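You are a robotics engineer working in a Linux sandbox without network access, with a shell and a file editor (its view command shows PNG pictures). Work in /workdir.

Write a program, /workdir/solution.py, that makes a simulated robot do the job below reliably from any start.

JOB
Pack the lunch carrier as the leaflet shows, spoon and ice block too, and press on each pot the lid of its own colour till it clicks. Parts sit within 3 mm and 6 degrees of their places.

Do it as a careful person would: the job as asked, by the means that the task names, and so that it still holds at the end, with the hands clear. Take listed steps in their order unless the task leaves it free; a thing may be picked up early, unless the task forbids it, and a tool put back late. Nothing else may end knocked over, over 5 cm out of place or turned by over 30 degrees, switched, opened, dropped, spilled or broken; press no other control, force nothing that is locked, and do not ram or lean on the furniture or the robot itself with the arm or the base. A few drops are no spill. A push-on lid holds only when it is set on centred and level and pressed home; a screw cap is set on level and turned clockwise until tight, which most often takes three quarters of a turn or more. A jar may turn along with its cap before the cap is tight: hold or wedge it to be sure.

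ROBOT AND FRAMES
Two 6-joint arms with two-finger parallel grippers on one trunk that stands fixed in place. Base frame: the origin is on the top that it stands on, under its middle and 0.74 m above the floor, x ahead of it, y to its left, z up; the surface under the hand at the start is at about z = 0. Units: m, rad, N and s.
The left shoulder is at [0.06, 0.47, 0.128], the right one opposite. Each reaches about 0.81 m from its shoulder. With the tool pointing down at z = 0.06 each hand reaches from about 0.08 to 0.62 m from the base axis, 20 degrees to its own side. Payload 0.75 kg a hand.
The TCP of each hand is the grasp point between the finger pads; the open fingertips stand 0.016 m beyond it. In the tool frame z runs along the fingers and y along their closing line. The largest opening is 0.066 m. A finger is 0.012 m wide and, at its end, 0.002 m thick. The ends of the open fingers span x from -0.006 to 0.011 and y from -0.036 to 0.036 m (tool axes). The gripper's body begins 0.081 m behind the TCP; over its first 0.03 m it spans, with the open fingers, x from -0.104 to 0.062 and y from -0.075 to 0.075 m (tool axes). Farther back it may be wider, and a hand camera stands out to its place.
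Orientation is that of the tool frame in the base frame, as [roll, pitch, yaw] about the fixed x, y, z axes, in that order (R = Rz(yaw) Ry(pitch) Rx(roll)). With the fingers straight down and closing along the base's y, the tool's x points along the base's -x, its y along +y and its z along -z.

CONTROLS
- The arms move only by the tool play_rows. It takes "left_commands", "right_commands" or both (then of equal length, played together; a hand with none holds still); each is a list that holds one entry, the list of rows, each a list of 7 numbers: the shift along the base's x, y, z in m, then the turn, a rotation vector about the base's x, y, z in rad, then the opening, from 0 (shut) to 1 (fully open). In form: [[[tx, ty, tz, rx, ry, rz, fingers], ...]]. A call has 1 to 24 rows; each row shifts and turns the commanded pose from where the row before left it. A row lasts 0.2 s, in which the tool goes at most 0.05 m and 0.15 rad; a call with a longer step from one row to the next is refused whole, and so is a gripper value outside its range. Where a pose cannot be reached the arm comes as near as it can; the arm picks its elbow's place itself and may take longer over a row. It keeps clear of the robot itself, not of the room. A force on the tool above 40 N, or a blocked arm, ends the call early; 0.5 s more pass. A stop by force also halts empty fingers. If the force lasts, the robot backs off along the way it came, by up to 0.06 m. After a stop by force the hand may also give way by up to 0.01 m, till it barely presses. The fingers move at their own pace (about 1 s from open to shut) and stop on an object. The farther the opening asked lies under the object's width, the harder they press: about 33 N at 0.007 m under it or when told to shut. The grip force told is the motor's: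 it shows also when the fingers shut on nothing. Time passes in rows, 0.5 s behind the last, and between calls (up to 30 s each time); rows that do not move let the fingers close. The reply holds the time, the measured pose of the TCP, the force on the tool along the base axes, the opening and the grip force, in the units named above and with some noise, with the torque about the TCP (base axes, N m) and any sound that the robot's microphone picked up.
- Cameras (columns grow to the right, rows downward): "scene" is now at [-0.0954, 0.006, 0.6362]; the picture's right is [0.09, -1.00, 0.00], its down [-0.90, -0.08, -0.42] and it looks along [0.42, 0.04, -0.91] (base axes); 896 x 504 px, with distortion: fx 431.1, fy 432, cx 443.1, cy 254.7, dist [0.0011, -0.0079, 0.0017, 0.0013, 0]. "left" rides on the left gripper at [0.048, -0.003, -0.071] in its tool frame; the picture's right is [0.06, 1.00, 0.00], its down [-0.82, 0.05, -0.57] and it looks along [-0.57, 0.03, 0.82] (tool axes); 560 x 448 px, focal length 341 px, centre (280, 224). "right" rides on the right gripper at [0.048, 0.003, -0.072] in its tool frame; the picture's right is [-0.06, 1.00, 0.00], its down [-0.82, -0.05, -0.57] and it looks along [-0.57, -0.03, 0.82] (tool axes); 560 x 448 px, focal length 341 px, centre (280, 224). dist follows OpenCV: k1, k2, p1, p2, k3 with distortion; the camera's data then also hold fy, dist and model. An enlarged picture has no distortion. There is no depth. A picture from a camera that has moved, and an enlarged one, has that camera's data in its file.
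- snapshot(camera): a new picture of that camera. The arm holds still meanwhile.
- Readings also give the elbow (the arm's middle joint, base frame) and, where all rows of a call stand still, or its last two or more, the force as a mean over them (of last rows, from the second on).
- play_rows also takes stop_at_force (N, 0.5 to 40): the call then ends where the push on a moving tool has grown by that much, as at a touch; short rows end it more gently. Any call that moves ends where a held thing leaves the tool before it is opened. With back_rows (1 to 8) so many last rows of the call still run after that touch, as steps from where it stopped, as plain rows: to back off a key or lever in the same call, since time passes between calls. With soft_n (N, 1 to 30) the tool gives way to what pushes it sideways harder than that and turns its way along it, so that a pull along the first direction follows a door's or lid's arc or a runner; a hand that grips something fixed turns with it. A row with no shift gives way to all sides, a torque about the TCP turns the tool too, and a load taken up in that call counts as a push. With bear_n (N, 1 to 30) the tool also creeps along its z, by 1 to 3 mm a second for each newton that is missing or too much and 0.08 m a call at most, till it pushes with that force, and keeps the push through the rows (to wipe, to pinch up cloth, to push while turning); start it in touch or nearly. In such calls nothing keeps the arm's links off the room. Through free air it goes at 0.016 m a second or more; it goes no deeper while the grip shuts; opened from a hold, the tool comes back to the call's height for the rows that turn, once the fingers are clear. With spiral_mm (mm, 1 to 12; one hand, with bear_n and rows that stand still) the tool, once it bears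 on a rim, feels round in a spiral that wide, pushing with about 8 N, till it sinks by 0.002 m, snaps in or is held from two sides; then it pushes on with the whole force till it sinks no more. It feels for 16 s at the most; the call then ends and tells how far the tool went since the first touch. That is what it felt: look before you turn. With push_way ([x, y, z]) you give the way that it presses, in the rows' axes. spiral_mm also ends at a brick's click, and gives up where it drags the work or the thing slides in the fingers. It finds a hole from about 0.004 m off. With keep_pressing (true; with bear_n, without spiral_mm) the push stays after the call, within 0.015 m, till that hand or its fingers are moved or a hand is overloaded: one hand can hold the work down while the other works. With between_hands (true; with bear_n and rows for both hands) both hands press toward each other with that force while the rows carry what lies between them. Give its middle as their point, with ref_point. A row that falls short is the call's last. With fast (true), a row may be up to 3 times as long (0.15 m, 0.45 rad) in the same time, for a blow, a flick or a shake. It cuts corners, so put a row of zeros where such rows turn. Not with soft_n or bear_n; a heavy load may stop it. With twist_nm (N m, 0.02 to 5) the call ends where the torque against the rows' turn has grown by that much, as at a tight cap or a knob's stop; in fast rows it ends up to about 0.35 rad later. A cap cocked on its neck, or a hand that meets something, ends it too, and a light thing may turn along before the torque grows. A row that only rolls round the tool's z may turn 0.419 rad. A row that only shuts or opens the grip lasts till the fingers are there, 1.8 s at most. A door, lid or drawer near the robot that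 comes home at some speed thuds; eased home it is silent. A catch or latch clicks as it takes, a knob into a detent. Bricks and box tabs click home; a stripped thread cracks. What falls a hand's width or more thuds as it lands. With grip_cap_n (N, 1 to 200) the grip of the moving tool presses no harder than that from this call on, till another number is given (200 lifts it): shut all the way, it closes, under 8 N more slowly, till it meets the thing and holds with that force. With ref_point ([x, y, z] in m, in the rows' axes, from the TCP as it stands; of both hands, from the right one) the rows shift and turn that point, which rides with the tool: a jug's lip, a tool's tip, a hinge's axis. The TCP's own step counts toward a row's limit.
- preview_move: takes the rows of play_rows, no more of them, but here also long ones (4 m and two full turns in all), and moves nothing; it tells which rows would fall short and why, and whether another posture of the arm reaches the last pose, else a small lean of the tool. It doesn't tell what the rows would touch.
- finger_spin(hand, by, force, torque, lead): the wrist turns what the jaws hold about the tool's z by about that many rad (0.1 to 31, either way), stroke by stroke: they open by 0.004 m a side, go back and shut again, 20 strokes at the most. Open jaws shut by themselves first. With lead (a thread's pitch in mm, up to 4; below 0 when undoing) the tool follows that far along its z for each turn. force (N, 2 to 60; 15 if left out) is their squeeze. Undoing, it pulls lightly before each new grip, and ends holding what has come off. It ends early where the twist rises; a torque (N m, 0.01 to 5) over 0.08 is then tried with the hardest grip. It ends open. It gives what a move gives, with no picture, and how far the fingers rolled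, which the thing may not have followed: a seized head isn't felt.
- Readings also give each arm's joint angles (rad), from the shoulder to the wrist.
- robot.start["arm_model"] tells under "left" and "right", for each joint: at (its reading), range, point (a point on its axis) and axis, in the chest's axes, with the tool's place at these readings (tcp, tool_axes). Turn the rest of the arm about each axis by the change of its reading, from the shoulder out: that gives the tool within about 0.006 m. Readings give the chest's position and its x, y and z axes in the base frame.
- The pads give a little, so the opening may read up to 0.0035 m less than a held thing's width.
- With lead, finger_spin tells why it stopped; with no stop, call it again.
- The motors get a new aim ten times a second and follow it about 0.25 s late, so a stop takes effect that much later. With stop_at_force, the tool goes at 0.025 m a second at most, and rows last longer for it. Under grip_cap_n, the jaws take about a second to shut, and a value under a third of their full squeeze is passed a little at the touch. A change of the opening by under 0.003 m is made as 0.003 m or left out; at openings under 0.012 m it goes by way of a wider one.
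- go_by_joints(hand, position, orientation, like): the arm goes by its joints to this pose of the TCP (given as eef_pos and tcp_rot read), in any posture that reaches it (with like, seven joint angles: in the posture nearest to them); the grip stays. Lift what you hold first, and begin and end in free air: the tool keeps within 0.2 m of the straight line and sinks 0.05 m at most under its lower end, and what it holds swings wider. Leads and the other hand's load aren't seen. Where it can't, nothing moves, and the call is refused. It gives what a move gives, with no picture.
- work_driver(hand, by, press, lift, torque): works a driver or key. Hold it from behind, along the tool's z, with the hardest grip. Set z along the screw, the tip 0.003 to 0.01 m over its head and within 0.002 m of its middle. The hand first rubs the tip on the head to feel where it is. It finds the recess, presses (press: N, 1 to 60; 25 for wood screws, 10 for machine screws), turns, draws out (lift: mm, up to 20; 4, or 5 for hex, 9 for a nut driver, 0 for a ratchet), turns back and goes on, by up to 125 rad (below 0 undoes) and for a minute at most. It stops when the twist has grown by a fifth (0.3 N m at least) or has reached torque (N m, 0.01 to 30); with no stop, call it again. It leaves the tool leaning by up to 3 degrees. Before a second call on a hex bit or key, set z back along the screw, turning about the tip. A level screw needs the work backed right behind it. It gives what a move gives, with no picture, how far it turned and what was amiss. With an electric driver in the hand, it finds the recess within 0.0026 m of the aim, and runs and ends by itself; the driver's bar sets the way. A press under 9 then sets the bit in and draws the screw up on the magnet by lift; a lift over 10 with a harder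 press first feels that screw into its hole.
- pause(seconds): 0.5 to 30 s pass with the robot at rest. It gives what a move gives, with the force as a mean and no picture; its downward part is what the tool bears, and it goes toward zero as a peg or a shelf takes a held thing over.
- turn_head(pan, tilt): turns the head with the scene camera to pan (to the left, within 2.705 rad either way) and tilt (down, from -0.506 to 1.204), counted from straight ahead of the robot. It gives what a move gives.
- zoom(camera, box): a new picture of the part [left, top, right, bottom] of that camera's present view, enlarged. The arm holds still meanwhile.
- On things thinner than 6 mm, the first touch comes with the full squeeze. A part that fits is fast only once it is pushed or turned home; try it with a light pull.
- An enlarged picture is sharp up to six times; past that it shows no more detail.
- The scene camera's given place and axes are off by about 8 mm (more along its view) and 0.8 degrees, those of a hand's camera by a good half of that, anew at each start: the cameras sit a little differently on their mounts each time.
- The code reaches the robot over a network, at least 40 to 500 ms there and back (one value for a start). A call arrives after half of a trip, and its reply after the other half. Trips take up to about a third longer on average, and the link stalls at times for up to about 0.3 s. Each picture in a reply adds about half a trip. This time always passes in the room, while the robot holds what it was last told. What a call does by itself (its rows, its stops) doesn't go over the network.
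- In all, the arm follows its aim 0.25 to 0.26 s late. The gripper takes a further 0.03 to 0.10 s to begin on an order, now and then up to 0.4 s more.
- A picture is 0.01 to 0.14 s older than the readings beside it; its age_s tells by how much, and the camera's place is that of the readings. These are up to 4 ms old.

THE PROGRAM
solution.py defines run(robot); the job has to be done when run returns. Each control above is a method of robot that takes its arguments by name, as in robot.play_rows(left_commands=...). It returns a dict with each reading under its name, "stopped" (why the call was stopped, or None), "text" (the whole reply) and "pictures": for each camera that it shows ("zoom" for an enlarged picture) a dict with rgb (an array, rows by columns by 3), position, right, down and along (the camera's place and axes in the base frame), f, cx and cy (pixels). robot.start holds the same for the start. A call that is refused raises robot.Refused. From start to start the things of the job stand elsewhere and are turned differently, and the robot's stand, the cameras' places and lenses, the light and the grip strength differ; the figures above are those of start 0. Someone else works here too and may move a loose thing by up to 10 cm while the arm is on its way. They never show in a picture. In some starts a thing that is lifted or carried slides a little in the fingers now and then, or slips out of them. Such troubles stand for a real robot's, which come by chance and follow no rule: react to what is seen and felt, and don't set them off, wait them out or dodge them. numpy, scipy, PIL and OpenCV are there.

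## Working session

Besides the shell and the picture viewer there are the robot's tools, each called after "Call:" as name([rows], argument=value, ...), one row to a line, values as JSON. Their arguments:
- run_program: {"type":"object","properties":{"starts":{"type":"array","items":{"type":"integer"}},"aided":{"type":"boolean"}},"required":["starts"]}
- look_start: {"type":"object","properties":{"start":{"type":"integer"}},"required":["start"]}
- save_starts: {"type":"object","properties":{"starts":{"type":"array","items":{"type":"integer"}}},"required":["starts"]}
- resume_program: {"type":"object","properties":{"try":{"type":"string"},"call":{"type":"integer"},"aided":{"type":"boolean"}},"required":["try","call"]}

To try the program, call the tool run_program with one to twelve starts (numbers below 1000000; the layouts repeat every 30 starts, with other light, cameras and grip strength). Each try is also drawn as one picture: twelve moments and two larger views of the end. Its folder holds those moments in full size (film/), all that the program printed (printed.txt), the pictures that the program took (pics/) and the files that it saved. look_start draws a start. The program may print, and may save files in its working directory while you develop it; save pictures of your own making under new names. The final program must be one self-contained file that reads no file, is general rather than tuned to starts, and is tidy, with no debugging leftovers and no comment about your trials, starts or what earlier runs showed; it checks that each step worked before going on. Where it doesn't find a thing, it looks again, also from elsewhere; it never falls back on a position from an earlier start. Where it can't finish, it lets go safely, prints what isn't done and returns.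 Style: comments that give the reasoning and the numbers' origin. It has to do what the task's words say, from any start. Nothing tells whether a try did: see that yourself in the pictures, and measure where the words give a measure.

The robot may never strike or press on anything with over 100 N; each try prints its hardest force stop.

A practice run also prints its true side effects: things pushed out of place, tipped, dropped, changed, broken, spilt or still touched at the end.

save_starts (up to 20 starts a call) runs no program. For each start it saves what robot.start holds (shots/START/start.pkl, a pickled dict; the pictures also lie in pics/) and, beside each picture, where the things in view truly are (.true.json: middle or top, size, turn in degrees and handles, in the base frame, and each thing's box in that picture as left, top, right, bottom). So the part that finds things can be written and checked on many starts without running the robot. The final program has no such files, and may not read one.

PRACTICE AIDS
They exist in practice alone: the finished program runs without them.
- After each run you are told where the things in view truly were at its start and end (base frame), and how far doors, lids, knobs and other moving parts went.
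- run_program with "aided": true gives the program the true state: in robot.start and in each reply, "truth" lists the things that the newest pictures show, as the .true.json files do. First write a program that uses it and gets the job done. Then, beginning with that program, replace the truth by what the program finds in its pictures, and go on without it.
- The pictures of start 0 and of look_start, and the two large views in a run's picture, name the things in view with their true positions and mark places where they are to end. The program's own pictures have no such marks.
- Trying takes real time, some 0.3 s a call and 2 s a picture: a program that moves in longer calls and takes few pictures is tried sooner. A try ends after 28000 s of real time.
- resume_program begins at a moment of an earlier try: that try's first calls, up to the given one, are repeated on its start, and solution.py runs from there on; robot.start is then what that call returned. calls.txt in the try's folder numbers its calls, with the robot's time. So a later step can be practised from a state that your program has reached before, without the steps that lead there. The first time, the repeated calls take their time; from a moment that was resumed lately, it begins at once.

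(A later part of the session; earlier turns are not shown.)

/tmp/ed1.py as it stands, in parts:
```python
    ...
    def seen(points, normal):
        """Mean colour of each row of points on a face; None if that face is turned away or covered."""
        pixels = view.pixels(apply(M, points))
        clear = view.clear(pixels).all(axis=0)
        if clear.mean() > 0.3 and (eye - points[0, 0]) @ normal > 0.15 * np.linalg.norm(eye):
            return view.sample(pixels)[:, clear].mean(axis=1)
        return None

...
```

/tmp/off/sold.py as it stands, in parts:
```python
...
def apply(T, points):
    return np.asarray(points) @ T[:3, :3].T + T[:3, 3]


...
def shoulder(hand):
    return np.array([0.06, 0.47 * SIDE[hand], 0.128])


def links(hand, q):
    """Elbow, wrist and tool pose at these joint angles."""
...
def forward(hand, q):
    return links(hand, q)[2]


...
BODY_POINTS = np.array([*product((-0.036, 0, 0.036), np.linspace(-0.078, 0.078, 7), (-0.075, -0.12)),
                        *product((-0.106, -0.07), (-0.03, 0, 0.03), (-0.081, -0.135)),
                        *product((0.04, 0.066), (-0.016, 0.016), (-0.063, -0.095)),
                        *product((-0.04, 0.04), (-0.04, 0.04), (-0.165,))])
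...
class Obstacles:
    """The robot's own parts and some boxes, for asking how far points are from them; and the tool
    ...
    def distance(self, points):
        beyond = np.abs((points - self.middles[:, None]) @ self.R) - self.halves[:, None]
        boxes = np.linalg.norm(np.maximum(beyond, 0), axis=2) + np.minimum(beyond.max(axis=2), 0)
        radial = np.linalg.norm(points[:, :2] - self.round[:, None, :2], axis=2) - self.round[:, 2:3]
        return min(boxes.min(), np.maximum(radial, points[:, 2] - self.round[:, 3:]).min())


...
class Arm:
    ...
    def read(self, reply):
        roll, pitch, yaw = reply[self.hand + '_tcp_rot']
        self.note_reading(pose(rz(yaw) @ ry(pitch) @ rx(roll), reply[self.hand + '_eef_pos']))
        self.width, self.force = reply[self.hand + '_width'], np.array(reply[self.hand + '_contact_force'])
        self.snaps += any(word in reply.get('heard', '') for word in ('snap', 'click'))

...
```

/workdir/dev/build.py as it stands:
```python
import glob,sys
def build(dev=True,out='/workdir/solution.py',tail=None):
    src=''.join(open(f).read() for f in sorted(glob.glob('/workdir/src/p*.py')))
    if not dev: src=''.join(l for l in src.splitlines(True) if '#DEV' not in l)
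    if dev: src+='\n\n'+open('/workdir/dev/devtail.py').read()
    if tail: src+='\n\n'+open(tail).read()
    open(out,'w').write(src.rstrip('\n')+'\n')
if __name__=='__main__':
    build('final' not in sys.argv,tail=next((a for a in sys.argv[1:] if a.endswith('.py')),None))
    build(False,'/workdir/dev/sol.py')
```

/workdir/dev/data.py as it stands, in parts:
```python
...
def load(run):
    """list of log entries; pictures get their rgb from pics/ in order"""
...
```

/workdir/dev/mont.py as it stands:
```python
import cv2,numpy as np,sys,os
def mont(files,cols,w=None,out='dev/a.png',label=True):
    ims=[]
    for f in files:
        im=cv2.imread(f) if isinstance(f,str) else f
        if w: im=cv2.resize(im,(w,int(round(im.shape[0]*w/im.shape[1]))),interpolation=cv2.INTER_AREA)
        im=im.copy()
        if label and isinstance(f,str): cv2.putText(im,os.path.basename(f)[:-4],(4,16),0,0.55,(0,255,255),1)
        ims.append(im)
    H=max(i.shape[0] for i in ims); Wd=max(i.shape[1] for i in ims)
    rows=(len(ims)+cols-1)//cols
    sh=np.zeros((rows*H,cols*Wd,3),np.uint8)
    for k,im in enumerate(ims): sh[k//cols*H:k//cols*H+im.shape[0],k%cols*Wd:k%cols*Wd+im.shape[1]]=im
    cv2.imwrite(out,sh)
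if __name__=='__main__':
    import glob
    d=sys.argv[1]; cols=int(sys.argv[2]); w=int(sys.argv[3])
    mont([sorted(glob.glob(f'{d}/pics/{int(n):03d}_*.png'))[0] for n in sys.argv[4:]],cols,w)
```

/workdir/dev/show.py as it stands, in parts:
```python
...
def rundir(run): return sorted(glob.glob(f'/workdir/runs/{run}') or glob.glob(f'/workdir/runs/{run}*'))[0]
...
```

```bash
cd /workdir/dev; python - <<'E'
import glob,pickle,numpy as np,sys
from off import *
rows=[]
for f in sorted(glob.glob('/workdir/runs/0[23]*/log.pkl')):
    try: L=pickle.load(open(f,'rb'))
    except Exception as e: continue
    for e in L:
        if e[0]=='call' and e[2]=='play_rows':
            for h in ('left','right'):
                q=e[4].get(h+'_joint angles')
                if q and h+'_commands' in e[3] and q[3]>2.5:
                    q6=np.array(q)[[0,1,3,4,5,6]]; T=forward(h,q6); O=Obstacles([],[])
                    rows.append((q[3],f.split('/')[-2],e[1],h,q[1],q[5],q[6],round(O.distance(apply(T,BODY_POINTS))*1e3,1),T[:3,3].round(3)))
rows.sort(key=lambda r:-r[0]); seen=set()
for r in rows:
    if (r[1],r[3]) in seen: continue
    seen.add((r[1],r[3])); print(r)
    if len(seen)>25: break
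E
```

```text
(2.693, '031_start245', 94, 'left', -0.469, 0.909, 0.188, np.float64(29.2), array([0.179, 0.574, 0.041]))
(2.679, '027_start5', 555, 'right', -0.321, 0.904, -0.119, np.float64(22.0), array([ 0.04 , -0.321,  0.021]))
(2.676, '020_start31', 263, 'right', -0.309, 0.883, 0.112, np.float64(19.9), array([ 0.215, -0.479,  0.019]))
(2.674, '026_start5', 343, 'right', -0.318, 0.911, -0.12, np.float64(22.9), array([ 0.041, -0.321,  0.022]))
(2.672, '021_start125', 307, 'right', -0.318, 0.901, -0.117, np.float64(22.7), array([ 0.04 , -0.318,  0.022]))
(2.672, '031_start245', 256, 'right', -0.316, 0.911, -0.11, np.float64(23.0), array([ 0.041, -0.32 ,  0.022]))
(2.67, '031_start241', 276, 'right', -0.305, 0.887, 0.119, np.float64(20.6), array([ 0.216, -0.48 ,  0.02 ]))
(2.669, '031_start239', 55, 'left', -0.415, 0.902, -0.171, np.float64(35.1), array([0.028, 0.631, 0.038]))
(2.667, '020_start29', 72, 'left', -0.415, 0.909, -0.185, np.float64(35.9), array([0.027, 0.63 , 0.038]))
(2.667, '036_start260', 139, 'right', -0.304, 0.911, 0.068, np.float64(22.2), array([ 0.149, -0.347,  0.021]))
(2.66, '026_start1', 211, 'right', -0.291, 0.869, 0.36, np.float64(20.3), array([ 0.089, -0.31 ,  0.02 ]))
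(2.656, '021_start121', 201, 'right', -0.295, 0.873, 0.368, np.float64(21.7), array([ 0.089, -0.308,  0.021]))
(2.648, '028_start225', 77, 'left', -0.387, 0.899, -0.483, np.float64(36.0), array([0.205, 0.56 , 0.038]))
(2.644, '028_start228', 80, 'left', -0.393, 0.881, -0.314, np.float64(35.0), array([0.224, 0.535, 0.04 ]))
(2.644, '036_start258', 76, 'left', -0.393, 0.878, -0.297, np.float64(34.9), array([0.224, 0.536, 0.04 ]))
(2.642, '028_start226', 108, 'left', -0.386, 1.004, 0.131, np.float64(31.9), array([0.167, 0.578, 0.041]))
(2.637, '028_start229', 57, 'left', -0.363, 1.021, 0.126, np.float64(31.5), array([0.049, 0.618, 0.038]))
(2.637, '035_start256', 122, 'left', -0.377, 1.009, 0.127, np.float64(32.8), array([0.168, 0.578, 0.041]))
(2.634, '028_start223', 17, 'left', -0.374, 0.883, 0.586, np.float64(35.8), array([0.078, 0.647, 0.039]))
(2.634, '036_start259', 54, 'left', -0.36, 1.026, 0.141, np.float64(31.4), array([0.049, 0.617, 0.039]))
(2.632, '025_start8', 95, 'right', -0.089, 0.794, -2.25, np.float64(36.7), array([ 0.322, -0.542,  0.039]))
(2.632, '036_start269', 41, 'left', -0.422, 0.949, -0.134, np.float64(42.7), array([0.229, 0.479, 0.048]))
(2.63, '027_start10', 365, 'right', -0.23, 1.005, 0.063, np.float64(23.9), array([ 0.202, -0.472,  0.02 ]))
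(2.63, '035_start250', 202, 'right', -0.229, 1.007, 0.056, np.float64(24.0), array([ 0.202, -0.471,  0.02 ]))
(2.628, '035_start254', 195, 'right', -0.251, 0.885, 0.325, np.float64(20.4), array([ 0.188, -0.362,  0.019]))
(2.627, '028_start224', 161, 'right', -0.246, 0.881, 0.335, np.float64(19.7), array([ 0.188, -0.361,  0.018]))
```

```bash
cd /workdir/dev; python - <<'E'
import glob,pickle,numpy as np,sys
from off import *
rows=[]; O=Obstacles([],[])
for f in sorted(glob.glob('/workdir/runs/0[23]*/log.pkl')):
    try: L=pickle.load(open(f,'rb'))
    except Exception as e: continue
    mv={e[1]:e for e in L if e[0]=='move'}
    for e in L:
        if e[0]=='call' and e[2]=='play_rows' and e[1] in mv:
            h=mv[e[1]][2]; q=e[4].get(h+'_joint angles'); q6=np.array(q)[[0,1,3,4,5,6]]; T=forward(h,q6)
            if np.linalg.norm(T[:2,3]-shoulder(h)[:2])>0.25: continue
            P=apply(T,BODY_POINTS); r=np.linalg.norm(P[:,:2]-shoulder(h)[:2],axis=1); k=r.argmin()
            rows.append((round(r[k]*1e3,1),f.split('/')[-2],e[1],h,(P[k,2]*1e3).round(),BODY_POINTS[k],'dist',round(O.distance(P)*1e3,1),'miss',(mv[e[1]][4][:3]*1e3).round(1),'stop',bool(mv[e[1]][6])))
rows.sort(key=lambda r:r[0]); seen={}
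for r in rows:
    key=(r[1],r[2]//10)
    if key in seen: continue
    seen[key]=1; print(*r)
    if len(seen)>22: break
E
```

```text
69.3 027_start5 159 left 134.0 [-0.106  0.03  -0.081] dist 9.3 miss [-0.  -0.4 -0.7] stop False
70.6 027_start5 161 left 225.0 [-0.106  0.03  -0.081] dist 50.4 miss [-1.8  1.7  0. ] stop False
78.8 026_start5 337 right 145.0 [ 0.066  0.016 -0.063] dist 18.8 miss [-0.1  2.2  0.3] stop False
81.0 031_start245 89 left 205.0 [ 0.066 -0.016 -0.095] dist 21.7 miss [ 0.5 -0.1 -2.1] stop False
82.2 027_start5 549 right 169.0 [ 0.066  0.016 -0.063] dist 22.2 miss [0.7 2.8 5.7] stop False
83.2 028_start229 52 left 182.0 [ 0.066 -0.016 -0.063] dist 23.2 miss [-1.2 -2.  -1.3] stop False
83.9 027_start5 550 right 146.0 [ 0.066  0.016 -0.063] dist 23.9 miss [ 0.8  1.  -0.6] stop False
84.3 031_start245 249 right 177.0 [ 0.066  0.016 -0.063] dist 24.3 miss [-1.2  2.2 -2.7] stop False
84.8 020_start29 67 left 175.0 [ 0.066  0.016 -0.063] dist 24.8 miss [-2.1  0.2 -2.2] stop False
85.2 028_start226 103 left 179.0 [ 0.066 -0.016 -0.063] dist 25.2 miss [ 1.8 -1.  -2.1] stop False
86.1 021_start125 301 right 175.0 [ 0.066  0.016 -0.063] dist 26.1 miss [-0.8  1.   0.5] stop False
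87.2 036_start260 133 right 178.0 [ 0.066 -0.016 -0.063] dist 27.2 miss [ 3.2  0.3 -0.6] stop False
87.3 031_start245 250 right 146.0 [ 0.066  0.016 -0.063] dist 27.3 miss [ 0.2 -0.2 -0.4] stop False
87.9 031_start245 91 left 170.0 [ 0.066 -0.016 -0.095] dist 27.9 miss [ 0.8 -1.   0.3] stop False
88.8 020_start31 258 right 147.0 [ 0.066 -0.016 -0.063] dist 28.8 miss [ 1.8  0.4 -1.3] stop False
88.8 027_start2 710 left 211.0 [ 0.036 -0.078 -0.075] dist 41.0 miss [ 2.3 -0.4 -3.1] stop False
89.2 035_start246 302 left 200.0 [ 0.066 -0.016 -0.063] dist 30.2 miss [ 4.1 -0.4 -0.3] stop False
89.5 035_start256 117 left 178.0 [ 0.066 -0.016 -0.063] dist 29.5 miss [ 0.  -0.3 -2.7] stop False
89.7 031_start239 49 left 175.0 [ 0.066  0.016 -0.063] dist 29.7 miss [ 0.1  0.  -4.5] stop False
89.9 036_start259 48 left 182.0 [ 0.066 -0.016 -0.063] dist 29.9 miss [ 1.1  0.3 -1.2] stop False
91.3 021_start126 797 left 201.0 [ 0.066 -0.016 -0.063] dist 31.3 miss [ 2.5 -1.5 -1.2] stop False
91.7 026_start6 358 left 200.0 [ 0.066 -0.016 -0.063] dist 31.7 miss [ 2.5  0.6 -1.1] stop False
91.9 026_start5 342 right 93.0 [ 0.066  0.016 -0.063] dist 23.3 miss [ 0.7  1.  -0.4] stop False
```

```bash
cd /workdir/dev; python - <<'E'
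from off import *
O=Obstacles([],[])
for name,ns in (('036_start263',(255,260,270,279)),('026_start5',(343,)),('020_start31',(263,)),('028_start224',(161,))):
    r=pickle.load(open(rundir(name)+'/log.pkl','rb')); calls={e[1]:e for e in r if e[0]=='call'}
    for n in ns:
        q=np.array(calls[n][4]['right_joint angles'])[[0,1,3,4,5,6]]; el,wr,T=links('right',q); P=apply(T,BODY_POINTS); S=shoulder('right')
        d=[O.distance(p[None]) for p in P]; k=np.argmin(d)
        print(name,n,q,'nearest',BODY_POINTS[k],round(d[k]*1e3,1),'at r,z',round(np.linalg.norm((P[k]-S)[:2])*1e3),round(P[k,2]*1e3),'wrist r,z',round(np.linalg.norm((wr-S)[:2])*1e3),round(wr[2]*1e3),'tilt',round(np.degrees(np.arcsin(T[2,0]))))
E
```

```text
036_start263 255 [ 0.202 -0.271  2.574 -0.148  1.056 -0.485] nearest [ 0.04  -0.016 -0.063] 43.8 at r,z 157 110 wrist r,z 201 233 tilt 14
036_start263 260 [ 0.192 -0.239  2.592 -0.154  1.002 -0.482] nearest [ 0.04   0.016 -0.063] 33.3 at r,z 133 99 wrist r,z 200 222 tilt 14
036_start263 270 [-0.257 -0.258  2.562  0.175  1.068  0.454] nearest [ 0.04  -0.016 -0.063] 45.3 at r,z 136 111 wrist r,z 204 233 tilt 15
036_start263 279 [-0.253 -0.22   2.594  0.18   0.986  0.436] nearest [ 0.04  -0.016 -0.063] 29.7 at r,z 134 96 wrist r,z 201 218 tilt 15
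026_start5 343 [ 1.71  -0.318  2.674 -0.012  0.911 -0.12 ] nearest [ 0.04  -0.016 -0.063] 22.9 at r,z 123 89 wrist r,z 175 220 tilt 7
020_start31 263 [-0.124 -0.309  2.676  0.068  0.883  0.112] nearest [ 0.04  -0.016 -0.063] 19.9 at r,z 119 86 wrist r,z 176 218 tilt 7
028_start224 161 [ 0.684 -0.246  2.627  0.026  0.881  0.335] nearest [ 0.04  -0.016 -0.063] 19.7 at r,z 133 86 wrist r,z 192 216 tilt 7
```

```bash
cd /workdir; cp solution.py /tmp/solution_dev.py; cat > solution.py <<'E'
import numpy as np
def run(robot):
    for rows in ([[-.001,-.0006,-.003,0,0,0,1]]*4, [[0,0,-.003,0,0,0,1]]*4, [[.003,0,-.003,0,0,0,1]]*4, [[-.003,0,0,0,0,0,1]]*4, [[0,0,-.003,0,0,0,.5]]*4):
        r=robot.preview_move(right_commands=[rows]); print(rows[0], r['text'][:700])
E
sed -n 255,262p runs/036_start263/calls.txt | cut -c1-200
```

```text
255 414.4 s play_rows
256 414.5 s snapshot
257 416.1 s play_rows
258 416.9 s play_rows
259 417.7 s play_rows
260 418.6 s play_rows
261 421.2 s play_rows
262 423.9 s play_rows
```

Call:
resume_program(try="036_start263", call=258)

```text
start 263: the program ran to its end; ended at 418 s after 5 calls; force stops 0; side effects: none; picture: runs/037_start263/film.png
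truly, at the start (base frame, m): lunch carrier middle [0.325, -0.108, 0.014], turned -90.0 degrees; carrot pot middle [0.092, 0.241, 0.022], turned 39.0 degrees; pea pot middle [0.223, 0.27, 0.022], turned -133.0 degrees; plum pot middle [0.103, -0.173, 0.022], turned 157.0 degrees; mango pot middle [0.265, 0.096, 0.022], turned -137.0 degrees; beetroot pot middle [0.432, 0.068, 0.022], turned -102.0 degrees; ice block middle [0.303, 0.194, 0.032], turned 49.0 degrees; feeding spoon middle [0.474, -0.512, 0.006], turned 170.0 degrees; orange pot lid middle [0.242, -0.346, 0.007], turned -180.0 degrees; green pot lid middle [0.145, -0.062, 0.007], turned 37.0 degrees; purple pot lid middle [0.081, -0.285, 0.007], turned -178.0 degrees; yellow pot lid middle [0.214, -0.474, 0.007], turned 136.0 degrees; red pot lid middle [0.326, -0.394, 0.007], turned 28.0 degrees; leaflet middle [0.602, -0.079, 0.133], turned -93.0 degrees
truly, at the end (base frame, m): lunch carrier middle [0.325, -0.108, 0.014], turned -90.0 degrees; carrot pot middle [0.386, -0.028, 0.032], turned 180.0 degrees; pea pot middle [0.387, -0.107, 0.032], turned -180.0 degrees; plum pot middle [0.387, -0.188, 0.032], turned 90.0 degrees; mango pot middle [0.307, -0.027, 0.032], turned -180.0 degrees; beetroot pot middle [0.306, -0.109, 0.032], turned -180.0 degrees; ice block middle [0.303, 0.194, 0.032], turned 49.0 degrees; feeding spoon middle [0.474, -0.512, 0.006], turned 170.0 degrees; orange pot lid middle [0.386, -0.028, 0.052], turned -90.0 degrees; green pot lid middle [0.387, -0.107, 0.052], turned 90.0 degrees; purple pot lid middle [0.387, -0.188, 0.052], turned 90.0 degrees; yellow pot lid middle [0.214, -0.474, 0.007], turned 136.0 degrees; red pot lid middle [0.326, -0.394, 0.007],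 turned 28.0 degrees
[-0.001, -0.0006, -0.003, 0, 0, 0, 1] right hand would fall short: row 2, 3, 4 (row 2: the arm would meet the robot's body; short by 0.003 m and 0.0 rad; no clear posture reaches the last pose from here; it does with the tool turned by [-0.175, 0.192, 0.0] rad about the base axes)
[0, 0, -0.003, 0, 0, 0, 1] every row is in reach
[0.003, 0, -0.003, 0, 0, 0, 1] every row is in reach
[-0.003, 0, 0, 0, 0, 0, 1] right hand would fall short: row 1, 2, 4 (row 1: the arm would meet the robot's body; short by 0.003 m and 0.0 rad; no clear posture reaches the last pose from here; it does with the tool turned by [0.0, 0.262, -0.035] rad about the base axes)
[0, 0, -0.003, 0, 0, 0, 0.5] every row is in reach
```

```bash
cd /workdir; python dev/build.py final; python -m py_compile solution.py && echo compiled; awk 'length>120' solution.py; grep -n "dev(\|#DEV\|open(\|pickle\|truth\|TODO\|print(" solution.py; wc -l solution.py; sed -n 1,62p solution.py; python - <<'E'
import ast,re,collections
src=open('/workdir/solution.py').read(); t=ast.parse(src)
names=collections.Counter(re.findall(r'[A-Za-z_][A-Za-z_0-9]*',src))
for n in ast.walk(t):
    if isinstance(n,(ast.FunctionDef,ast.ClassDef)) and names[n.name]<2 and not n.name.startswith('__'): print('unused',n.name)
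for n in t.body:
    if isinstance(n,ast.Assign):
        for x in ast.walk(n.targets[0]):
            if isinstance(x,ast.Name) and names[x.id]<2: print('unused',x.id)
E
python -m pyflakes solution.py 2>&1 | head
```

```text
compiled
1916:                print(trouble)
1925:            print(trouble)
1927:        print('Not done: ' + ', '.join(missing) if missing else 'The carrier is packed.')
1938 solution.py
"""Pack the lunch carrier as its leaflet shows: pots, their lids, the spoon and the ice block.

The arms' readings are off by millimetres and degrees, while a pot has about 1 mm of play in its
well. So everything is measured in pictures: outlines of known shapes are fitted to the edges seen.
The fits to the carrier and to the fingers also feed a Kalman filter that learns each arm's errors.
Units are m, rad and N. A pose is a 4 x 4 matrix, in the base frame unless its name says otherwise.
"""
from collections import namedtuple
from copy import copy
from itertools import product

import cv2
import numpy as np


class Trouble(Exception):
    """A step did not work out; it may be tried again after a fresh look."""


class Amiss(Trouble):
    """A part is not where the plan has it, but it has just been measured: only the plan must change."""


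# ---------------------------------------------------------------- poses

def pose(R=np.eye(3), p=(0, 0, 0)):
    T = np.eye(4)
    T[:3, :3], T[:3, 3] = R, p
    return T


def inv(T):
    return pose(T[:3, :3].T, -T[:3, :3].T @ T[:3, 3])


def apply(T, points):
    return np.asarray(points) @ T[:3, :3].T + T[:3, 3]


def rx(a):
    c, s = np.cos(a), np.sin(a)
    return np.array([[1, 0, 0], [0, c, -s], [0, s, c]])


def ry(a):
    c, s = np.cos(a), np.sin(a)
    return np.array([[c, 0, s], [0, 1, 0], [-s, 0, c]])


def rz(a):
    c, s = np.cos(a), np.sin(a)
    return np.array([[c, -s, 0], [s, c, 0], [0, 0, 1]])


def flat(x, y, yaw=0.0, z=0.0):
    """Pose of something that stands level."""
    return pose(rz(yaw), (x, y, z))


def raised(T, dz):
    return flat(0, 0, 0, dz) @ T
python3.13: No module named pyflakes
```

```bash
cd /workdir; md5sum solution.py; cp solution.py dev/bak/final_038.py
```

```text
c40a5a04c7769da9d910a2654808f74a  solution.py
```

Call:
run_program(starts=[270,271,272,273,274,275,276,277,278,279,280,281])

```text
start 270: the program ran to its end; ended at 589 s after 379 calls; force stops 0; side effects: none; picture: runs/038_start270/film.png
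truly, at the start (base frame, m): lunch carrier middle [0.333, -0.012, 0.014], turned -80.0 degrees; carrot pot middle [0.284, 0.211, 0.022], turned -68.0 degrees; pea pot middle [0.131, 0.332, 0.022], turned 23.0 degrees; plum pot middle [0.108, 0.01, 0.022], turned 127.0 degrees; mango pot middle [0.389, 0.23, 0.022], turned -128.0 degrees; beetroot pot middle [0.209, 0.413, 0.022], turned -162.0 degrees; ice block middle [0.16, 0.128, 0.032], turned -45.0 degrees; feeding spoon middle [0.522, -0.383, 0.006], turned -111.0 degrees; orange pot lid middle [0.229, -0.22, 0.007], turned 150.0 degrees; green pot lid middle [0.416, -0.209, 0.007], turned 123.0 degrees; purple pot lid middle [0.052, -0.146, 0.007], turned -45.0 degrees; yellow pot lid middle [0.321, -0.266, 0.007], turned 82.0 degrees; red pot lid middle [0.176, -0.329, 0.007], turned 77.0 degrees; leaflet middle [0.582, -0.066, 0.133], turned -90.0 degrees
truly, at the end (base frame, m): lunch carrier middle [0.333, -0.012, 0.014], turned -80.0 degrees; carrot pot middle [0.379, 0.078, 0.032], turned -80.0 degrees; pea pot middle [0.394, -0.001, 0.032], turned -170.0 degrees; plum pot middle [0.407, -0.079, 0.032], turned 100.0 degrees; mango pot middle [0.3, 0.063, 0.032], turned -170.0 degrees; beetroot pot middle [0.315, -0.014, 0.032], turned 10.0 degrees; ice block middle [0.327, -0.094, 0.042], turned -80.0 degrees; feeding spoon middle [0.25, -0.018, 0.024], turned -80.0 degrees; orange pot lid middle [0.379, 0.078, 0.052], turned -170.0 degrees; green pot lid middle [0.394, -0.001, 0.052], turned 100.0 degrees; purple pot lid middle [0.407, -0.079, 0.052], turned -80.0 degrees; yellow pot lid middle [0.3, 0.063, 0.052], turned 100.0 degrees; red pot lid middle [0.315, -0.014, 0.052], turned 9.0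 degrees
The carrier is packed.

start 271: the program ran to its end; ended at 757 s after 438 calls; force stops 0; side effects: none; picture: runs/038_start271/film.png
truly, at the start (base frame, m): lunch carrier middle [0.352, -0.116, 0.014], turned -99.0 degrees; carrot pot middle [0.102, -0.049, 0.022], turned -108.0 degrees; pea pot middle [0.328, 0.194, 0.022], turned 123.0 degrees; plum pot middle [0.31, 0.278, 0.022], turned 163.0 degrees; mango pot middle [0.427, 0.104, 0.022], turned -102.0 degrees; beetroot pot middle [0.496, 0.193, 0.022], turned 73.0 degrees; ice block middle [0.131, 0.027, 0.032], turned -179.0 degrees; feeding spoon middle [0.427, -0.444, 0.006], turned 65.0 degrees; orange pot lid middle [0.091, -0.317, 0.007], turned -43.0 degrees; green pot lid middle [0.138, -0.202, 0.007], turned -156.0 degrees; purple pot lid middle [0.21, -0.478, 0.007], turned -108.0 degrees; yellow pot lid middle [0.313, -0.329, 0.007], turned 27.0 degrees; red pot lid middle [0.415, -0.321, 0.007], turned -109.0 degrees; leaflet middle [0.599, -0.118, 0.133], turned -87.0 degrees
truly, at the end (base frame, m): lunch carrier middle [0.354, -0.114, 0.014], turned -99.0 degrees; carrot pot middle [0.427, -0.043, 0.032], turned -99.0 degrees; pea pot middle [0.415, -0.123, 0.032], turned 82.0 degrees; plum pot middle [0.401, -0.202, 0.032], turned -8.0 degrees; mango pot middle [0.347, -0.033, 0.032], turned 81.0 degrees; beetroot pot middle [0.336, -0.111, 0.032], turned -9.0 degrees; ice block middle [0.323, -0.191, 0.042], turned 82.0 degrees; feeding spoon middle [0.273, -0.097, 0.024], turned -98.0 degrees; orange pot lid middle [0.427, -0.043, 0.052], turned 81.0 degrees; green pot lid middle [0.415, -0.123, 0.052], turned 172.0 degrees; purple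 pot lid middle [0.401, -0.202, 0.052], turned -98.0 degrees; yellow pot lid middle [0.347, -0.033, 0.052], turned 81.0 degrees; red pot lid middle [0.336, -0.111, 0.052], turned -9.0 degrees
The carrier is packed.

start 272: the program ran to its end; ended at 663 s after 361 calls; force stops 0; side effects: none; picture: runs/038_start272/film.png
truly, at the start (base frame, m): lunch carrier middle [0.304, 0.052, 0.014], turned -99.0 degrees; carrot pot middle [0.302, 0.351, 0.022], turned -116.0 degrees; pea pot middle [0.112, 0.039, 0.022], turned -16.0 degrees; plum pot middle [0.119, 0.272, 0.022], turned 113.0 degrees; mango pot middle [0.391, 0.468, 0.022], turned 32.0 degrees; beetroot pot middle [0.316, 0.258, 0.022], turned 53.0 degrees; ice block middle [0.231, 0.44, 0.032], turned -145.0 degrees; feeding spoon middle [0.261, -0.304, 0.006], turned 36.0 degrees; orange pot lid middle [0.253, -0.149, 0.007], turned -14.0 degrees; green pot lid middle [0.116, 0.134, 0.007], turned -102.0 degrees; purple pot lid middle [0.419, -0.226, 0.007], turned -52.0 degrees; yellow pot lid middle [0.066, -0.297, 0.007], turned -111.0 degrees; red pot lid middle [0.108, -0.124, 0.007], turned -61.0 degrees; leaflet middle [0.548, 0.076, 0.133], turned -91.0 degrees
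truly, at the end (base frame, m): lunch carrier middle [0.304, 0.052, 0.014], turned -99.0 degrees; carrot pot middle [0.377, 0.123, 0.032], turned -99.0 degrees; pea pot middle [0.364, 0.044, 0.032], turned -99.0 degrees; plum pot middle [0.351, -0.037, 0.032], turned -99.0 degrees; mango pot middle [0.297, 0.134, 0.032], turned -99.0 degrees; beetroot pot middle [0.285, 0.054, 0.032], turned -9.0 degrees; ice block middle [0.273, -0.024, 0.042], turned -100.0 degrees; feeding spoon middle [0.223, 0.071, 0.024], turned -99.0 degrees; orange pot lid middle [0.377, 0.123, 0.052], turned 171.0 degrees; green pot lid middle [0.364, 0.044, 0.052], turned -99.0 degrees; purple pot lid middle [0.351, -0.037, 0.052], turned 81.0 degrees; yellow pot lid middle [0.297, 0.134, 0.052], turned -9.0 degrees; red pot lid middle [0.285, 0.054, 0.052], turned -99.0 degrees
The carrier is packed.

start 273: the program ran to its end; ended at 1003 s after 459 calls; force stops 0; side effects: none; picture: runs/038_start273/film.png
truly, at the start (base frame, m): lunch carrier middle [0.306, -0.1, 0.014], turned -90.0 degrees; carrot pot middle [0.308, 0.126, 0.022], turned -113.0 degrees; pea pot middle [0.311, 0.226, 0.022], turned -146.0 degrees; plum pot middle [0.104, 0.093, 0.022], turned -121.0 degrees; mango pot middle [0.396, 0.281, 0.022], turned 120.0 degrees; beetroot pot middle [0.111, -0.152, 0.022], turned 138.0 degrees; ice block middle [0.173, 0.285, 0.032], turned 33.0 degrees; feeding spoon middle [0.394, -0.549, 0.006], turned 22.0 degrees; orange pot lid middle [0.327, -0.324, 0.007], turned 100.0 degrees; green pot lid middle [0.057, -0.283, 0.007], turned -17.0 degrees; purple pot lid middle [0.167, -0.302, 0.007], turned -95.0 degrees; yellow pot lid middle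 [0.235, -0.523, 0.007], turned 105.0 degrees; red pot lid middle [0.479, -0.387, 0.007], turned -67.0 degrees; leaflet middle [0.524, -0.098, 0.133], turned -90.0 degrees
truly, at the end (base frame, m): lunch carrier middle [0.306, -0.1, 0.014], turned -90.0 degrees; carrot pot middle [0.368, -0.02, 0.032], turned 0.0 degrees; pea pot middle [0.366, -0.101, 0.032], turned 180.0 degrees; plum pot middle [0.366, -0.181, 0.032], turned 0.0 degrees; mango pot middle [0.287, -0.019, 0.032], turned 0.0 degrees; beetroot pot middle [0.288, -0.099, 0.032], turned 180.0 degrees; ice block middle [0.286, -0.18, 0.042], turned -90.0 degrees; feeding spoon middle [0.223, -0.091, 0.024], turned -90.0 degrees; orange pot lid middle [0.368, -0.02, 0.052], turned 179.0 degrees; green pot lid middle [0.366, -0.101, 0.052], turned 0.0 degrees; purple pot lid middle [0.366, -0.181, 0.052], turned 180.0 degrees; yellow pot lid middle [0.287, -0.019, 0.052], turned 179.0 degrees; red pot lid middle [0.288, -0.099, 0.052], turned 90.0 degrees
stopped in row 8 (right hand): the held thing left the tool; the commanded pose is now the measured one
stopped in row 2 (right hand): the held thing left the tool; the commanded pose is now the measured one
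stopped in row 7 (left hand): the held thing left the tool; the commanded pose is now the measured one
the pink spoon does not sit in its place
The carrier is packed.

start 274: the program ran to its end; ended at 687 s after 356 calls; force stops 0; side effects: none; picture: runs/038_start274/film.png
truly, at the start (base frame, m): lunch carrier middle [0.239, 0.016, 0.014], turned -95.0 degrees; carrot pot middle [0.309, 0.261, 0.022], turned 28.0 degrees; pea pot middle [0.449, 0.346, 0.022], turned -15.0 degrees; plum pot middle [0.045, 0.101, 0.022], turned 167.0 degrees; mango pot middle [0.069, 0.242, 0.022], turned 104.0 degrees; beetroot pot middle [0.443, 0.067, 0.022], turned -148.0 degrees; ice block middle [0.393, 0.236, 0.032], turned 140.0 degrees; feeding spoon middle [0.542, -0.298, 0.006], turned 10.0 degrees; orange pot lid middle [0.309, -0.187, 0.007], turned 57.0 degrees; green pot lid middle [0.215, -0.171, 0.007], turned 109.0 degrees; purple pot lid middle [0.253, -0.289, 0.007], turned 48.0 degrees; yellow pot lid middle [0.035, -0.191, 0.007], turned -76.0 degrees; red pot lid middle [0.377, -0.282, 0.007], turned -49.0 degrees; leaflet middle [0.601, 0.031, 0.133], turned -92.0 degrees
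truly, at the end (base frame, m): lunch carrier middle [0.239, 0.018, 0.014], turned -94.0 degrees; carrot pot middle [0.307, 0.093, 0.032], turned -5.0 degrees; pea pot middle [0.3, 0.012, 0.032], turned -94.0 degrees; plum pot middle [0.293, -0.068, 0.032], turned -94.0 degrees; mango pot middle [0.227, 0.1, 0.032], turned 85.0 degrees; beetroot pot middle [0.22, 0.018, 0.032], turned 175.0 degrees; ice block middle [0.215, -0.061, 0.042], turned 86.0 degrees; feeding spoon middle [0.156, 0.03, 0.024], turned -94.0 degrees; orange pot lid middle [0.307, 0.093, 0.052], turned 85.0 degrees; green pot lid middle [0.3, 0.012, 0.052], turned 86.0 degrees; purple pot lid middle [0.293, -0.068, 0.052], turned 86.0 degrees; yellow pot lid middle [0.227, 0.1, 0.052], turned -95.0 degrees; red pot lid middle [0.22, 0.018, 0.052], turned -5.0 degrees
the red lid is not where it was
The carrier is packed.

start 275: the program ran to its end; ended at 732 s after 364 calls; force stops 0; side effects: none; picture: runs/038_start275/film.png
truly, at the start (base frame, m): lunch carrier middle [0.306, 0.0, 0.014], turned -90.0 degrees; carrot pot middle [0.091, 0.288, 0.022], turned -121.0 degrees; pea pot middle [0.369, 0.419, 0.022], turned 115.0 degrees; plum pot middle [0.313, 0.176, 0.022], turned 161.0 degrees; mango pot middle [0.411, 0.302, 0.022], turned 39.0 degrees; beetroot pot middle [0.177, 0.372, 0.022], turned 148.0 degrees; ice block middle [0.453, 0.157, 0.032], turned -123.0 degrees; feeding spoon middle [0.42, -0.396, 0.006], turned -126.0 degrees; orange pot lid middle [0.268, -0.194, 0.007], turned 100.0 degrees; green pot lid middle [0.391, -0.249, 0.007], turned 42.0 degrees; purple pot lid middle [0.309, -0.342, 0.007], turned 180.0 degrees; yellow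 pot lid middle [0.143, -0.163, 0.007], turned -73.0 degrees; red pot lid middle [0.046, -0.328, 0.007], turned -76.0 degrees; leaflet middle [0.6, -0.052, 0.133], turned -91.0 degrees
truly, at the end (base frame, m): lunch carrier middle [0.306, 0.001, 0.014], turned -90.0 degrees; carrot pot middle [0.368, 0.082, 0.032], turned -90.0 degrees; pea pot middle [0.368, 0.0, 0.032], turned 0.0 degrees; plum pot middle [0.367, -0.08, 0.032], turned 0.0 degrees; mango pot middle [0.287, 0.08, 0.032], turned 0.0 degrees; beetroot pot middle [0.288, 0.002, 0.032], turned -180.0 degrees; ice block middle [0.287, -0.08, 0.042], turned -90.0 degrees; feeding spoon middle [0.224, 0.009, 0.024], turned -90.0 degrees; orange pot lid middle [0.368, 0.082, 0.052], turned -90.0 degrees; green pot lid middle [0.368, 0.0, 0.052], turned 90.0 degrees; purple pot lid middle [0.367, -0.08, 0.052], turned -90.0 degrees; yellow pot lid middle [0.287, 0.08, 0.052], turned -90.0 degrees; red pot lid middle [0.288, 0.002, 0.052], turned -90.0 degrees
stopped in row 11 (left hand): the held thing left the tool; the commanded pose is now the measured one
The carrier is packed.

start 276: the program ran to its end; ended at 559 s after 353 calls; force stops 0; side effects: none; picture: runs/038_start276/film.png
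truly, at the start (base frame, m): lunch carrier middle [0.349, 0.028, 0.014], turned 78.0 degrees; carrot pot middle [0.222, 0.243, 0.022], turned -51.0 degrees; pea pot middle [0.056, 0.116, 0.022], turned 31.0 degrees; plum pot middle [0.384, 0.3, 0.022], turned -81.0 degrees; mango pot middle [0.134, -0.009, 0.022], turned -50.0 degrees; beetroot pot middle [0.536, 0.293, 0.022], turned -15.0 degrees; ice block middle [0.197, 0.409, 0.032], turned 85.0 degrees; feeding spoon middle [0.441, -0.327, 0.006], turned 118.0 degrees; orange pot lid middle [0.308, -0.181, 0.007], turned 54.0 degrees; green pot lid middle [0.126, -0.201, 0.007], turned 5.0 degrees; purple pot lid middle [0.322, -0.289, 0.007], turned -88.0 degrees; yellow pot lid middle [0.249, -0.376, 0.007], turned -153.0 degrees; red pot lid middle [0.149, -0.1, 0.007], turned -136.0 degrees; leaflet middle [0.609, 0.007, 0.133], turned -89.0 degrees
truly, at the end (base frame, m): lunch carrier middle [0.349, 0.028, 0.014], turned 78.0 degrees; carrot pot middle [0.274, -0.037, 0.032], turned -12.0 degrees; pea pot middle [0.29, 0.042, 0.032], turned -102.0 degrees; plum pot middle [0.307, 0.119, 0.032], turned -102.0 degrees; mango pot middle [0.351, -0.055, 0.032], turned -12.0 degrees; beetroot pot middle [0.367, 0.025, 0.032], turned -12.0 degrees; ice block middle [0.384, 0.102, 0.042], turned 77.0 degrees; feeding spoon middle [0.429, 0.004, 0.024], turned 77.0 degrees; orange pot lid middle [0.274, -0.037, 0.052], turned 78.0 degrees; green pot lid middle [0.29, 0.042, 0.052], turned -12.0 degrees; purple pot lid middle [0.307, 0.119, 0.052], turned -102.0 degrees; yellow pot lid middle [0.351, -0.055, 0.052], turned -102.0 degrees; red pot lid middle [0.367, 0.025, 0.052], turned -102.0 degrees
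The carrier is packed.

start 277: the program ran to its end; ended at 559 s after 348 calls; force stops 0; side effects: none; picture: runs/038_start277/film.png
truly, at the start (base frame, m): lunch carrier middle [0.336, -0.005, 0.014], turned 103.0 degrees; carrot pot middle [0.077, 0.275, 0.022], turned -82.0 degrees; pea pot middle [0.21, 0.36, 0.022], turned -158.0 degrees; plum pot middle [0.367, 0.324, 0.022], turned 176.0 degrees; mango pot middle [0.288, 0.328, 0.022], turned 3.0 degrees; beetroot pot middle [0.564, 0.289, 0.022], turned -169.0 degrees; ice block middle [0.16, 0.046, 0.032], turned 92.0 degrees; feeding spoon middle [0.303, -0.452, 0.006], turned -51.0 degrees; orange pot lid middle [0.523, -0.353, 0.007], turned 65.0 degrees; green pot lid middle [0.111, -0.171, 0.007], turned 57.0 degrees; purple pot lid middle [0.143, -0.274, 0.007], turned 47.0 degrees; yellow pot lid middle [0.249, -0.293, 0.007], turned 178.0 degrees; red pot lid middle [0.093, -0.024, 0.007], turned -89.0 degrees; leaflet middle [0.585, -0.025, 0.133], turned -89.0 degrees
truly, at the end (base frame, m): lunch carrier middle [0.336, -0.005, 0.014], turned 102.0 degrees; carrot pot middle [0.293, -0.097, 0.032], turned -168.0 degrees; pea pot middle [0.276, -0.019, 0.032], turned -168.0 degrees; plum pot middle [0.259, 0.059, 0.032], turned 103.0 degrees; mango pot middle [0.371, -0.078, 0.032], turned 102.0 degrees; beetroot pot middle [0.355, 0.001, 0.032], turned 103.0 degrees; ice block middle [0.336, 0.078, 0.042], turned 103.0 degrees; feeding spoon middle [0.419, 0.006, 0.024], turned 103.0 degrees; orange pot lid middle [0.293, -0.097, 0.052], turned 103.0 degrees; green pot lid middle [0.276, -0.019, 0.052], turned 103.0 degrees; purple pot lid middle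 [0.259, 0.059, 0.052], turned -77.0 degrees; yellow pot lid middle [0.371, -0.078, 0.052], turned -168.0 degrees; red pot lid middle [0.355, 0.001, 0.052], turned -77.0 degrees
the purple pot has moved
The carrier is packed.

start 278: the program ran to its end; ended at 724 s after 351 calls; force stops 0; side effects: none; picture: runs/038_start278/film.png
truly, at the start (base frame, m): lunch carrier middle [0.327, 0.023, 0.014], turned -89.0 degrees; carrot pot middle [0.275, 0.34, 0.022], turned 61.0 degrees; pea pot middle [0.045, 0.288, 0.022], turned 3.0 degrees; plum pot middle [0.151, -0.073, 0.022], turned 86.0 degrees; mango pot middle [0.352, 0.242, 0.022], turned 121.0 degrees; beetroot pot middle [0.449, 0.255, 0.022], turned -2.0 degrees; ice block middle [0.598, 0.32, 0.032], turned 51.0 degrees; feeding spoon middle [0.5, -0.425, 0.006], turned 86.0 degrees; orange pot lid middle [0.372, -0.282, 0.007], turned -107.0 degrees; green pot lid middle [0.234, -0.236, 0.007], turned 79.0 degrees; purple pot lid middle [0.346, -0.386, 0.007], turned -125.0 degrees; yellow pot lid middle [0.211, -0.399, 0.007], turned 44.0 degrees; red pot lid middle [0.346, -0.159, 0.007], turned 8.0 degrees; leaflet middle [0.586, -0.061, 0.133], turned -82.0 degrees
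truly, at the end (base frame, m): lunch carrier middle [0.328, 0.024, 0.014], turned -89.0 degrees; carrot pot middle [0.388, 0.104, 0.032], turned 1.0 degrees; pea pot middle [0.388, 0.024, 0.032], turned -90.0 degrees; plum pot middle [0.39, -0.054, 0.032], turned 91.0 degrees; mango pot middle [0.307, 0.105, 0.032], turned 91.0 degrees; beetroot pot middle [0.308, 0.023, 0.032], turned -89.0 degrees; ice block middle [0.309, -0.056, 0.042], turned -89.0 degrees; feeding spoon middle [0.244, 0.031, 0.024], turned -89.0 degrees; orange pot lid middle [0.388, 0.104, 0.052], turned -89.0 degrees; green pot lid middle [0.388, 0.024, 0.052], turned 90.0 degrees; purple pot lid middle [0.39, -0.054, 0.052], turned -89.0 degrees; yellow pot lid middle [0.307, 0.105, 0.052], turned -89.0 degrees; red pot lid middle [0.308, 0.023, 0.052], turned 1.0 degrees
The carrier is packed.

start 279: the program ran to its end; ended at 553 s after 356 calls; force stops 0; side effects: none; picture: runs/038_start279/film.png
truly, at the start (base frame, m): lunch carrier middle [0.258, -0.041, 0.014], turned -94.0 degrees; carrot pot middle [0.199, 0.196, 0.022], turned 87.0 degrees; pea pot middle [0.365, 0.322, 0.022], turned -43.0 degrees; plum pot middle [0.056, 0.108, 0.022], turned 130.0 degrees; mango pot middle [0.473, 0.313, 0.022], turned 171.0 degrees; beetroot pot middle [0.073, 0.269, 0.022], turned -170.0 degrees; ice block middle [0.27, 0.138, 0.032], turned 131.0 degrees; feeding spoon middle [0.342, -0.443, 0.006], turned 11.0 degrees; orange pot lid middle [0.228, -0.229, 0.007], turned -126.0 degrees; green pot lid middle [0.069, -0.092, 0.007], turned 52.0 degrees; purple pot lid middle [0.328, -0.283, 0.007], turned -158.0 degrees; yellow pot lid middle [0.178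, -0.316, 0.007], turned -10.0 degrees; red pot lid middle [0.512, -0.324, 0.007], turned 98.0 degrees; leaflet middle [0.502, -0.044, 0.133], turned -93.0 degrees
truly, at the end (base frame, m): lunch carrier middle [0.259, -0.04, 0.014], turned -94.0 degrees; carrot pot middle [0.324, 0.035, 0.032], turned 86.0 degrees; pea pot middle [0.32, -0.044, 0.032], turned -94.0 degrees; plum pot middle [0.314, -0.125, 0.032], turned -94.0 degrees; mango pot middle [0.245, 0.042, 0.032], turned 86.0 degrees; beetroot pot middle [0.239, -0.038, 0.032], turned 176.0 degrees; ice block middle [0.233, -0.117, 0.042], turned -94.0 degrees; feeding spoon middle [0.175, -0.027, 0.024], turned -94.0 degrees; orange pot lid middle [0.324, 0.035, 0.052], turned -94.0 degrees; green pot lid middle [0.32, -0.044, 0.052], turned 176.0 degrees; purple pot lid middle [0.314, -0.125, 0.052], turned 176.0 degrees; yellow pot lid middle [0.245, 0.042, 0.052], turned 86.0 degrees; red pot lid middle [0.239, -0.038, 0.052], turned 86.0 degrees
stopped in row 17 (right hand): the held thing left the tool; the commanded pose is now the measured one
The carrier is packed.

start 280: the program ran to its end; ended at 669 s after 411 calls; force stops 0; side effects: none; picture: runs/038_start280/film.png
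truly, at the start (base frame, m): lunch carrier middle [0.229, -0.135, 0.014], turned -107.0 degrees; carrot pot middle [0.046, 0.145, 0.022], turned 145.0 degrees; pea pot middle [0.403, 0.299, 0.022], turned -163.0 degrees; plum pot middle [0.286, 0.139, 0.022], turned -31.0 degrees; mango pot middle [0.131, 0.277, 0.022], turned 17.0 degrees; beetroot pot middle [0.41, 0.128, 0.022], turned -44.0 degrees; ice block middle [0.22, 0.256, 0.032], turned -90.0 degrees; feeding spoon middle [0.346, -0.464, 0.006], turned -74.0 degrees; orange pot lid middle [0.185, -0.363, 0.007], turned -123.0 degrees; green pot lid middle [0.194, -0.463, 0.007], turned 180.0 degrees; purple pot lid middle [0.543, -0.33, 0.007], turned 18.0 degrees; yellow pot lid middle [0.276, -0.346, 0.007], turned -176.0 degrees; red pot lid middle [0.446, -0.317, 0.007], turned -28.0 degrees
truly, at the end (base frame, m): lunch carrier middle [0.23, -0.134, 0.014], turned -107.0 degrees; carrot pot middle [0.312, -0.075, 0.032], turned -107.0 degrees; pea pot middle [0.289, -0.151, 0.032], turned 73.0 degrees; plum pot middle [0.264, -0.229, 0.032], turned -107.0 degrees; mango pot middle [0.235, -0.053, 0.032], turned 73.0 degrees; beetroot pot middle [0.212, -0.129, 0.032], turned -107.0 degrees; ice block middle [0.189, -0.206, 0.042], turned -107.0 degrees; feeding spoon middle [0.153, -0.103, 0.024], turned -107.0 degrees; orange pot lid middle [0.312, -0.075, 0.052], turned -107.0 degrees; green pot lid middle [0.289, -0.151, 0.052], turned -107.0 degrees; purple pot lid middle [0.264, -0.229, 0.052], turned 163.0 degrees; yellow pot lid middle [0.235, -0.053, 0.052], turned -107.0 degrees; red pot lid middle [0.212, -0.129, 0.052], turned -17.0 degrees
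The carrier is packed.

start 281: the program ran to its end; ended at 851 s after 499 calls; force stops 0; side effects: none; picture: runs/038_start281/film.png
truly, at the start (base frame, m): lunch carrier middle [0.351, -0.004, 0.014], turned -93.0 degrees; carrot pot middle [0.388, 0.202, 0.022], turned 159.0 degrees; pea pot middle [0.146, 0.335, 0.022], turned -50.0 degrees; plum pot middle [0.252, 0.271, 0.022], turned 83.0 degrees; mango pot middle [0.261, 0.416, 0.022], turned 105.0 degrees; beetroot pot middle [0.523, 0.352, 0.022], turned 87.0 degrees; ice block middle [0.213, 0.198, 0.032], turned -66.0 degrees; feeding spoon middle [0.369, -0.432, 0.006], turned 98.0 degrees; orange pot lid middle [0.289, -0.196, 0.007], turned -73.0 degrees; green pot lid middle [0.191, -0.061, 0.007], turned 18.0 degrees; purple pot lid middle [0.317, -0.302, 0.007], turned 9.0 degrees; yellow pot lid middle [0.181, -0.26, 0.007], turned -77.0 degrees; red pot lid middle [0.418, -0.271, 0.007], turned -152.0 degrees; leaflet middle [0.597, -0.001, 0.133], turned -93.0 degrees
truly, at the end (base frame, m): lunch carrier middle [0.351, -0.003, 0.014], turned -93.0 degrees; carrot pot middle [0.416, 0.075, 0.032], turned 177.0 degrees; pea pot middle [0.413, -0.007, 0.032], turned 87.0 degrees; plum pot middle [0.409, -0.086, 0.032], turned -3.0 degrees; mango pot middle [0.337, 0.079, 0.032], turned -3.0 degrees; beetroot pot middle [0.332, -0.003, 0.032], turned -3.0 degrees; ice block middle [0.329, -0.081, 0.042], turned 87.0 degrees; feeding spoon middle [0.269, 0.008, 0.024], turned -93.0 degrees; orange pot lid middle [0.416, 0.075, 0.052], turned -3.0 degrees; green pot lid middle [0.413, -0.007, 0.052], turned 87.0 degrees; purple pot lid middle [0.409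, -0.086, 0.052], turned 87.0 degrees; yellow pot lid middle [0.337, 0.079, 0.052], turned 177.0 degrees; red pot lid middle [0.332, -0.003, 0.052], turned -93.0 degrees
the yellow lid is not where it was
the pink spoon does not sit in its place
stopped in row 10 (left hand): the held thing left the tool; the commanded pose is now the measured one
The carrier is packed.
```

```bash
cd /workdir; md5sum solution.py; ls runs/038_start273 runs/038_start273/film | head -40; ls runs/038_start273/pics | tail -4; grep -l "truly" -r runs/038_start273 2>/dev/null
```

```text
c40a5a04c7769da9d910a2654808f74a  solution.py
runs/038_start273:
calls.txt
film
film.png
pics
printed.txt
solution.py

runs/038_start273/film:
00_0s.png
01_35s.png
02_82s.png
03_125s.png
04_182s.png
05_254s.png
06_397s.png
07_545s.png
08_714s.png
09_829s.png
10_948s.png
11_1003s.png
507_scene.json
507_scene.png
508_zoom.json
508_zoom.png
runs/038_start273/solution.py
```

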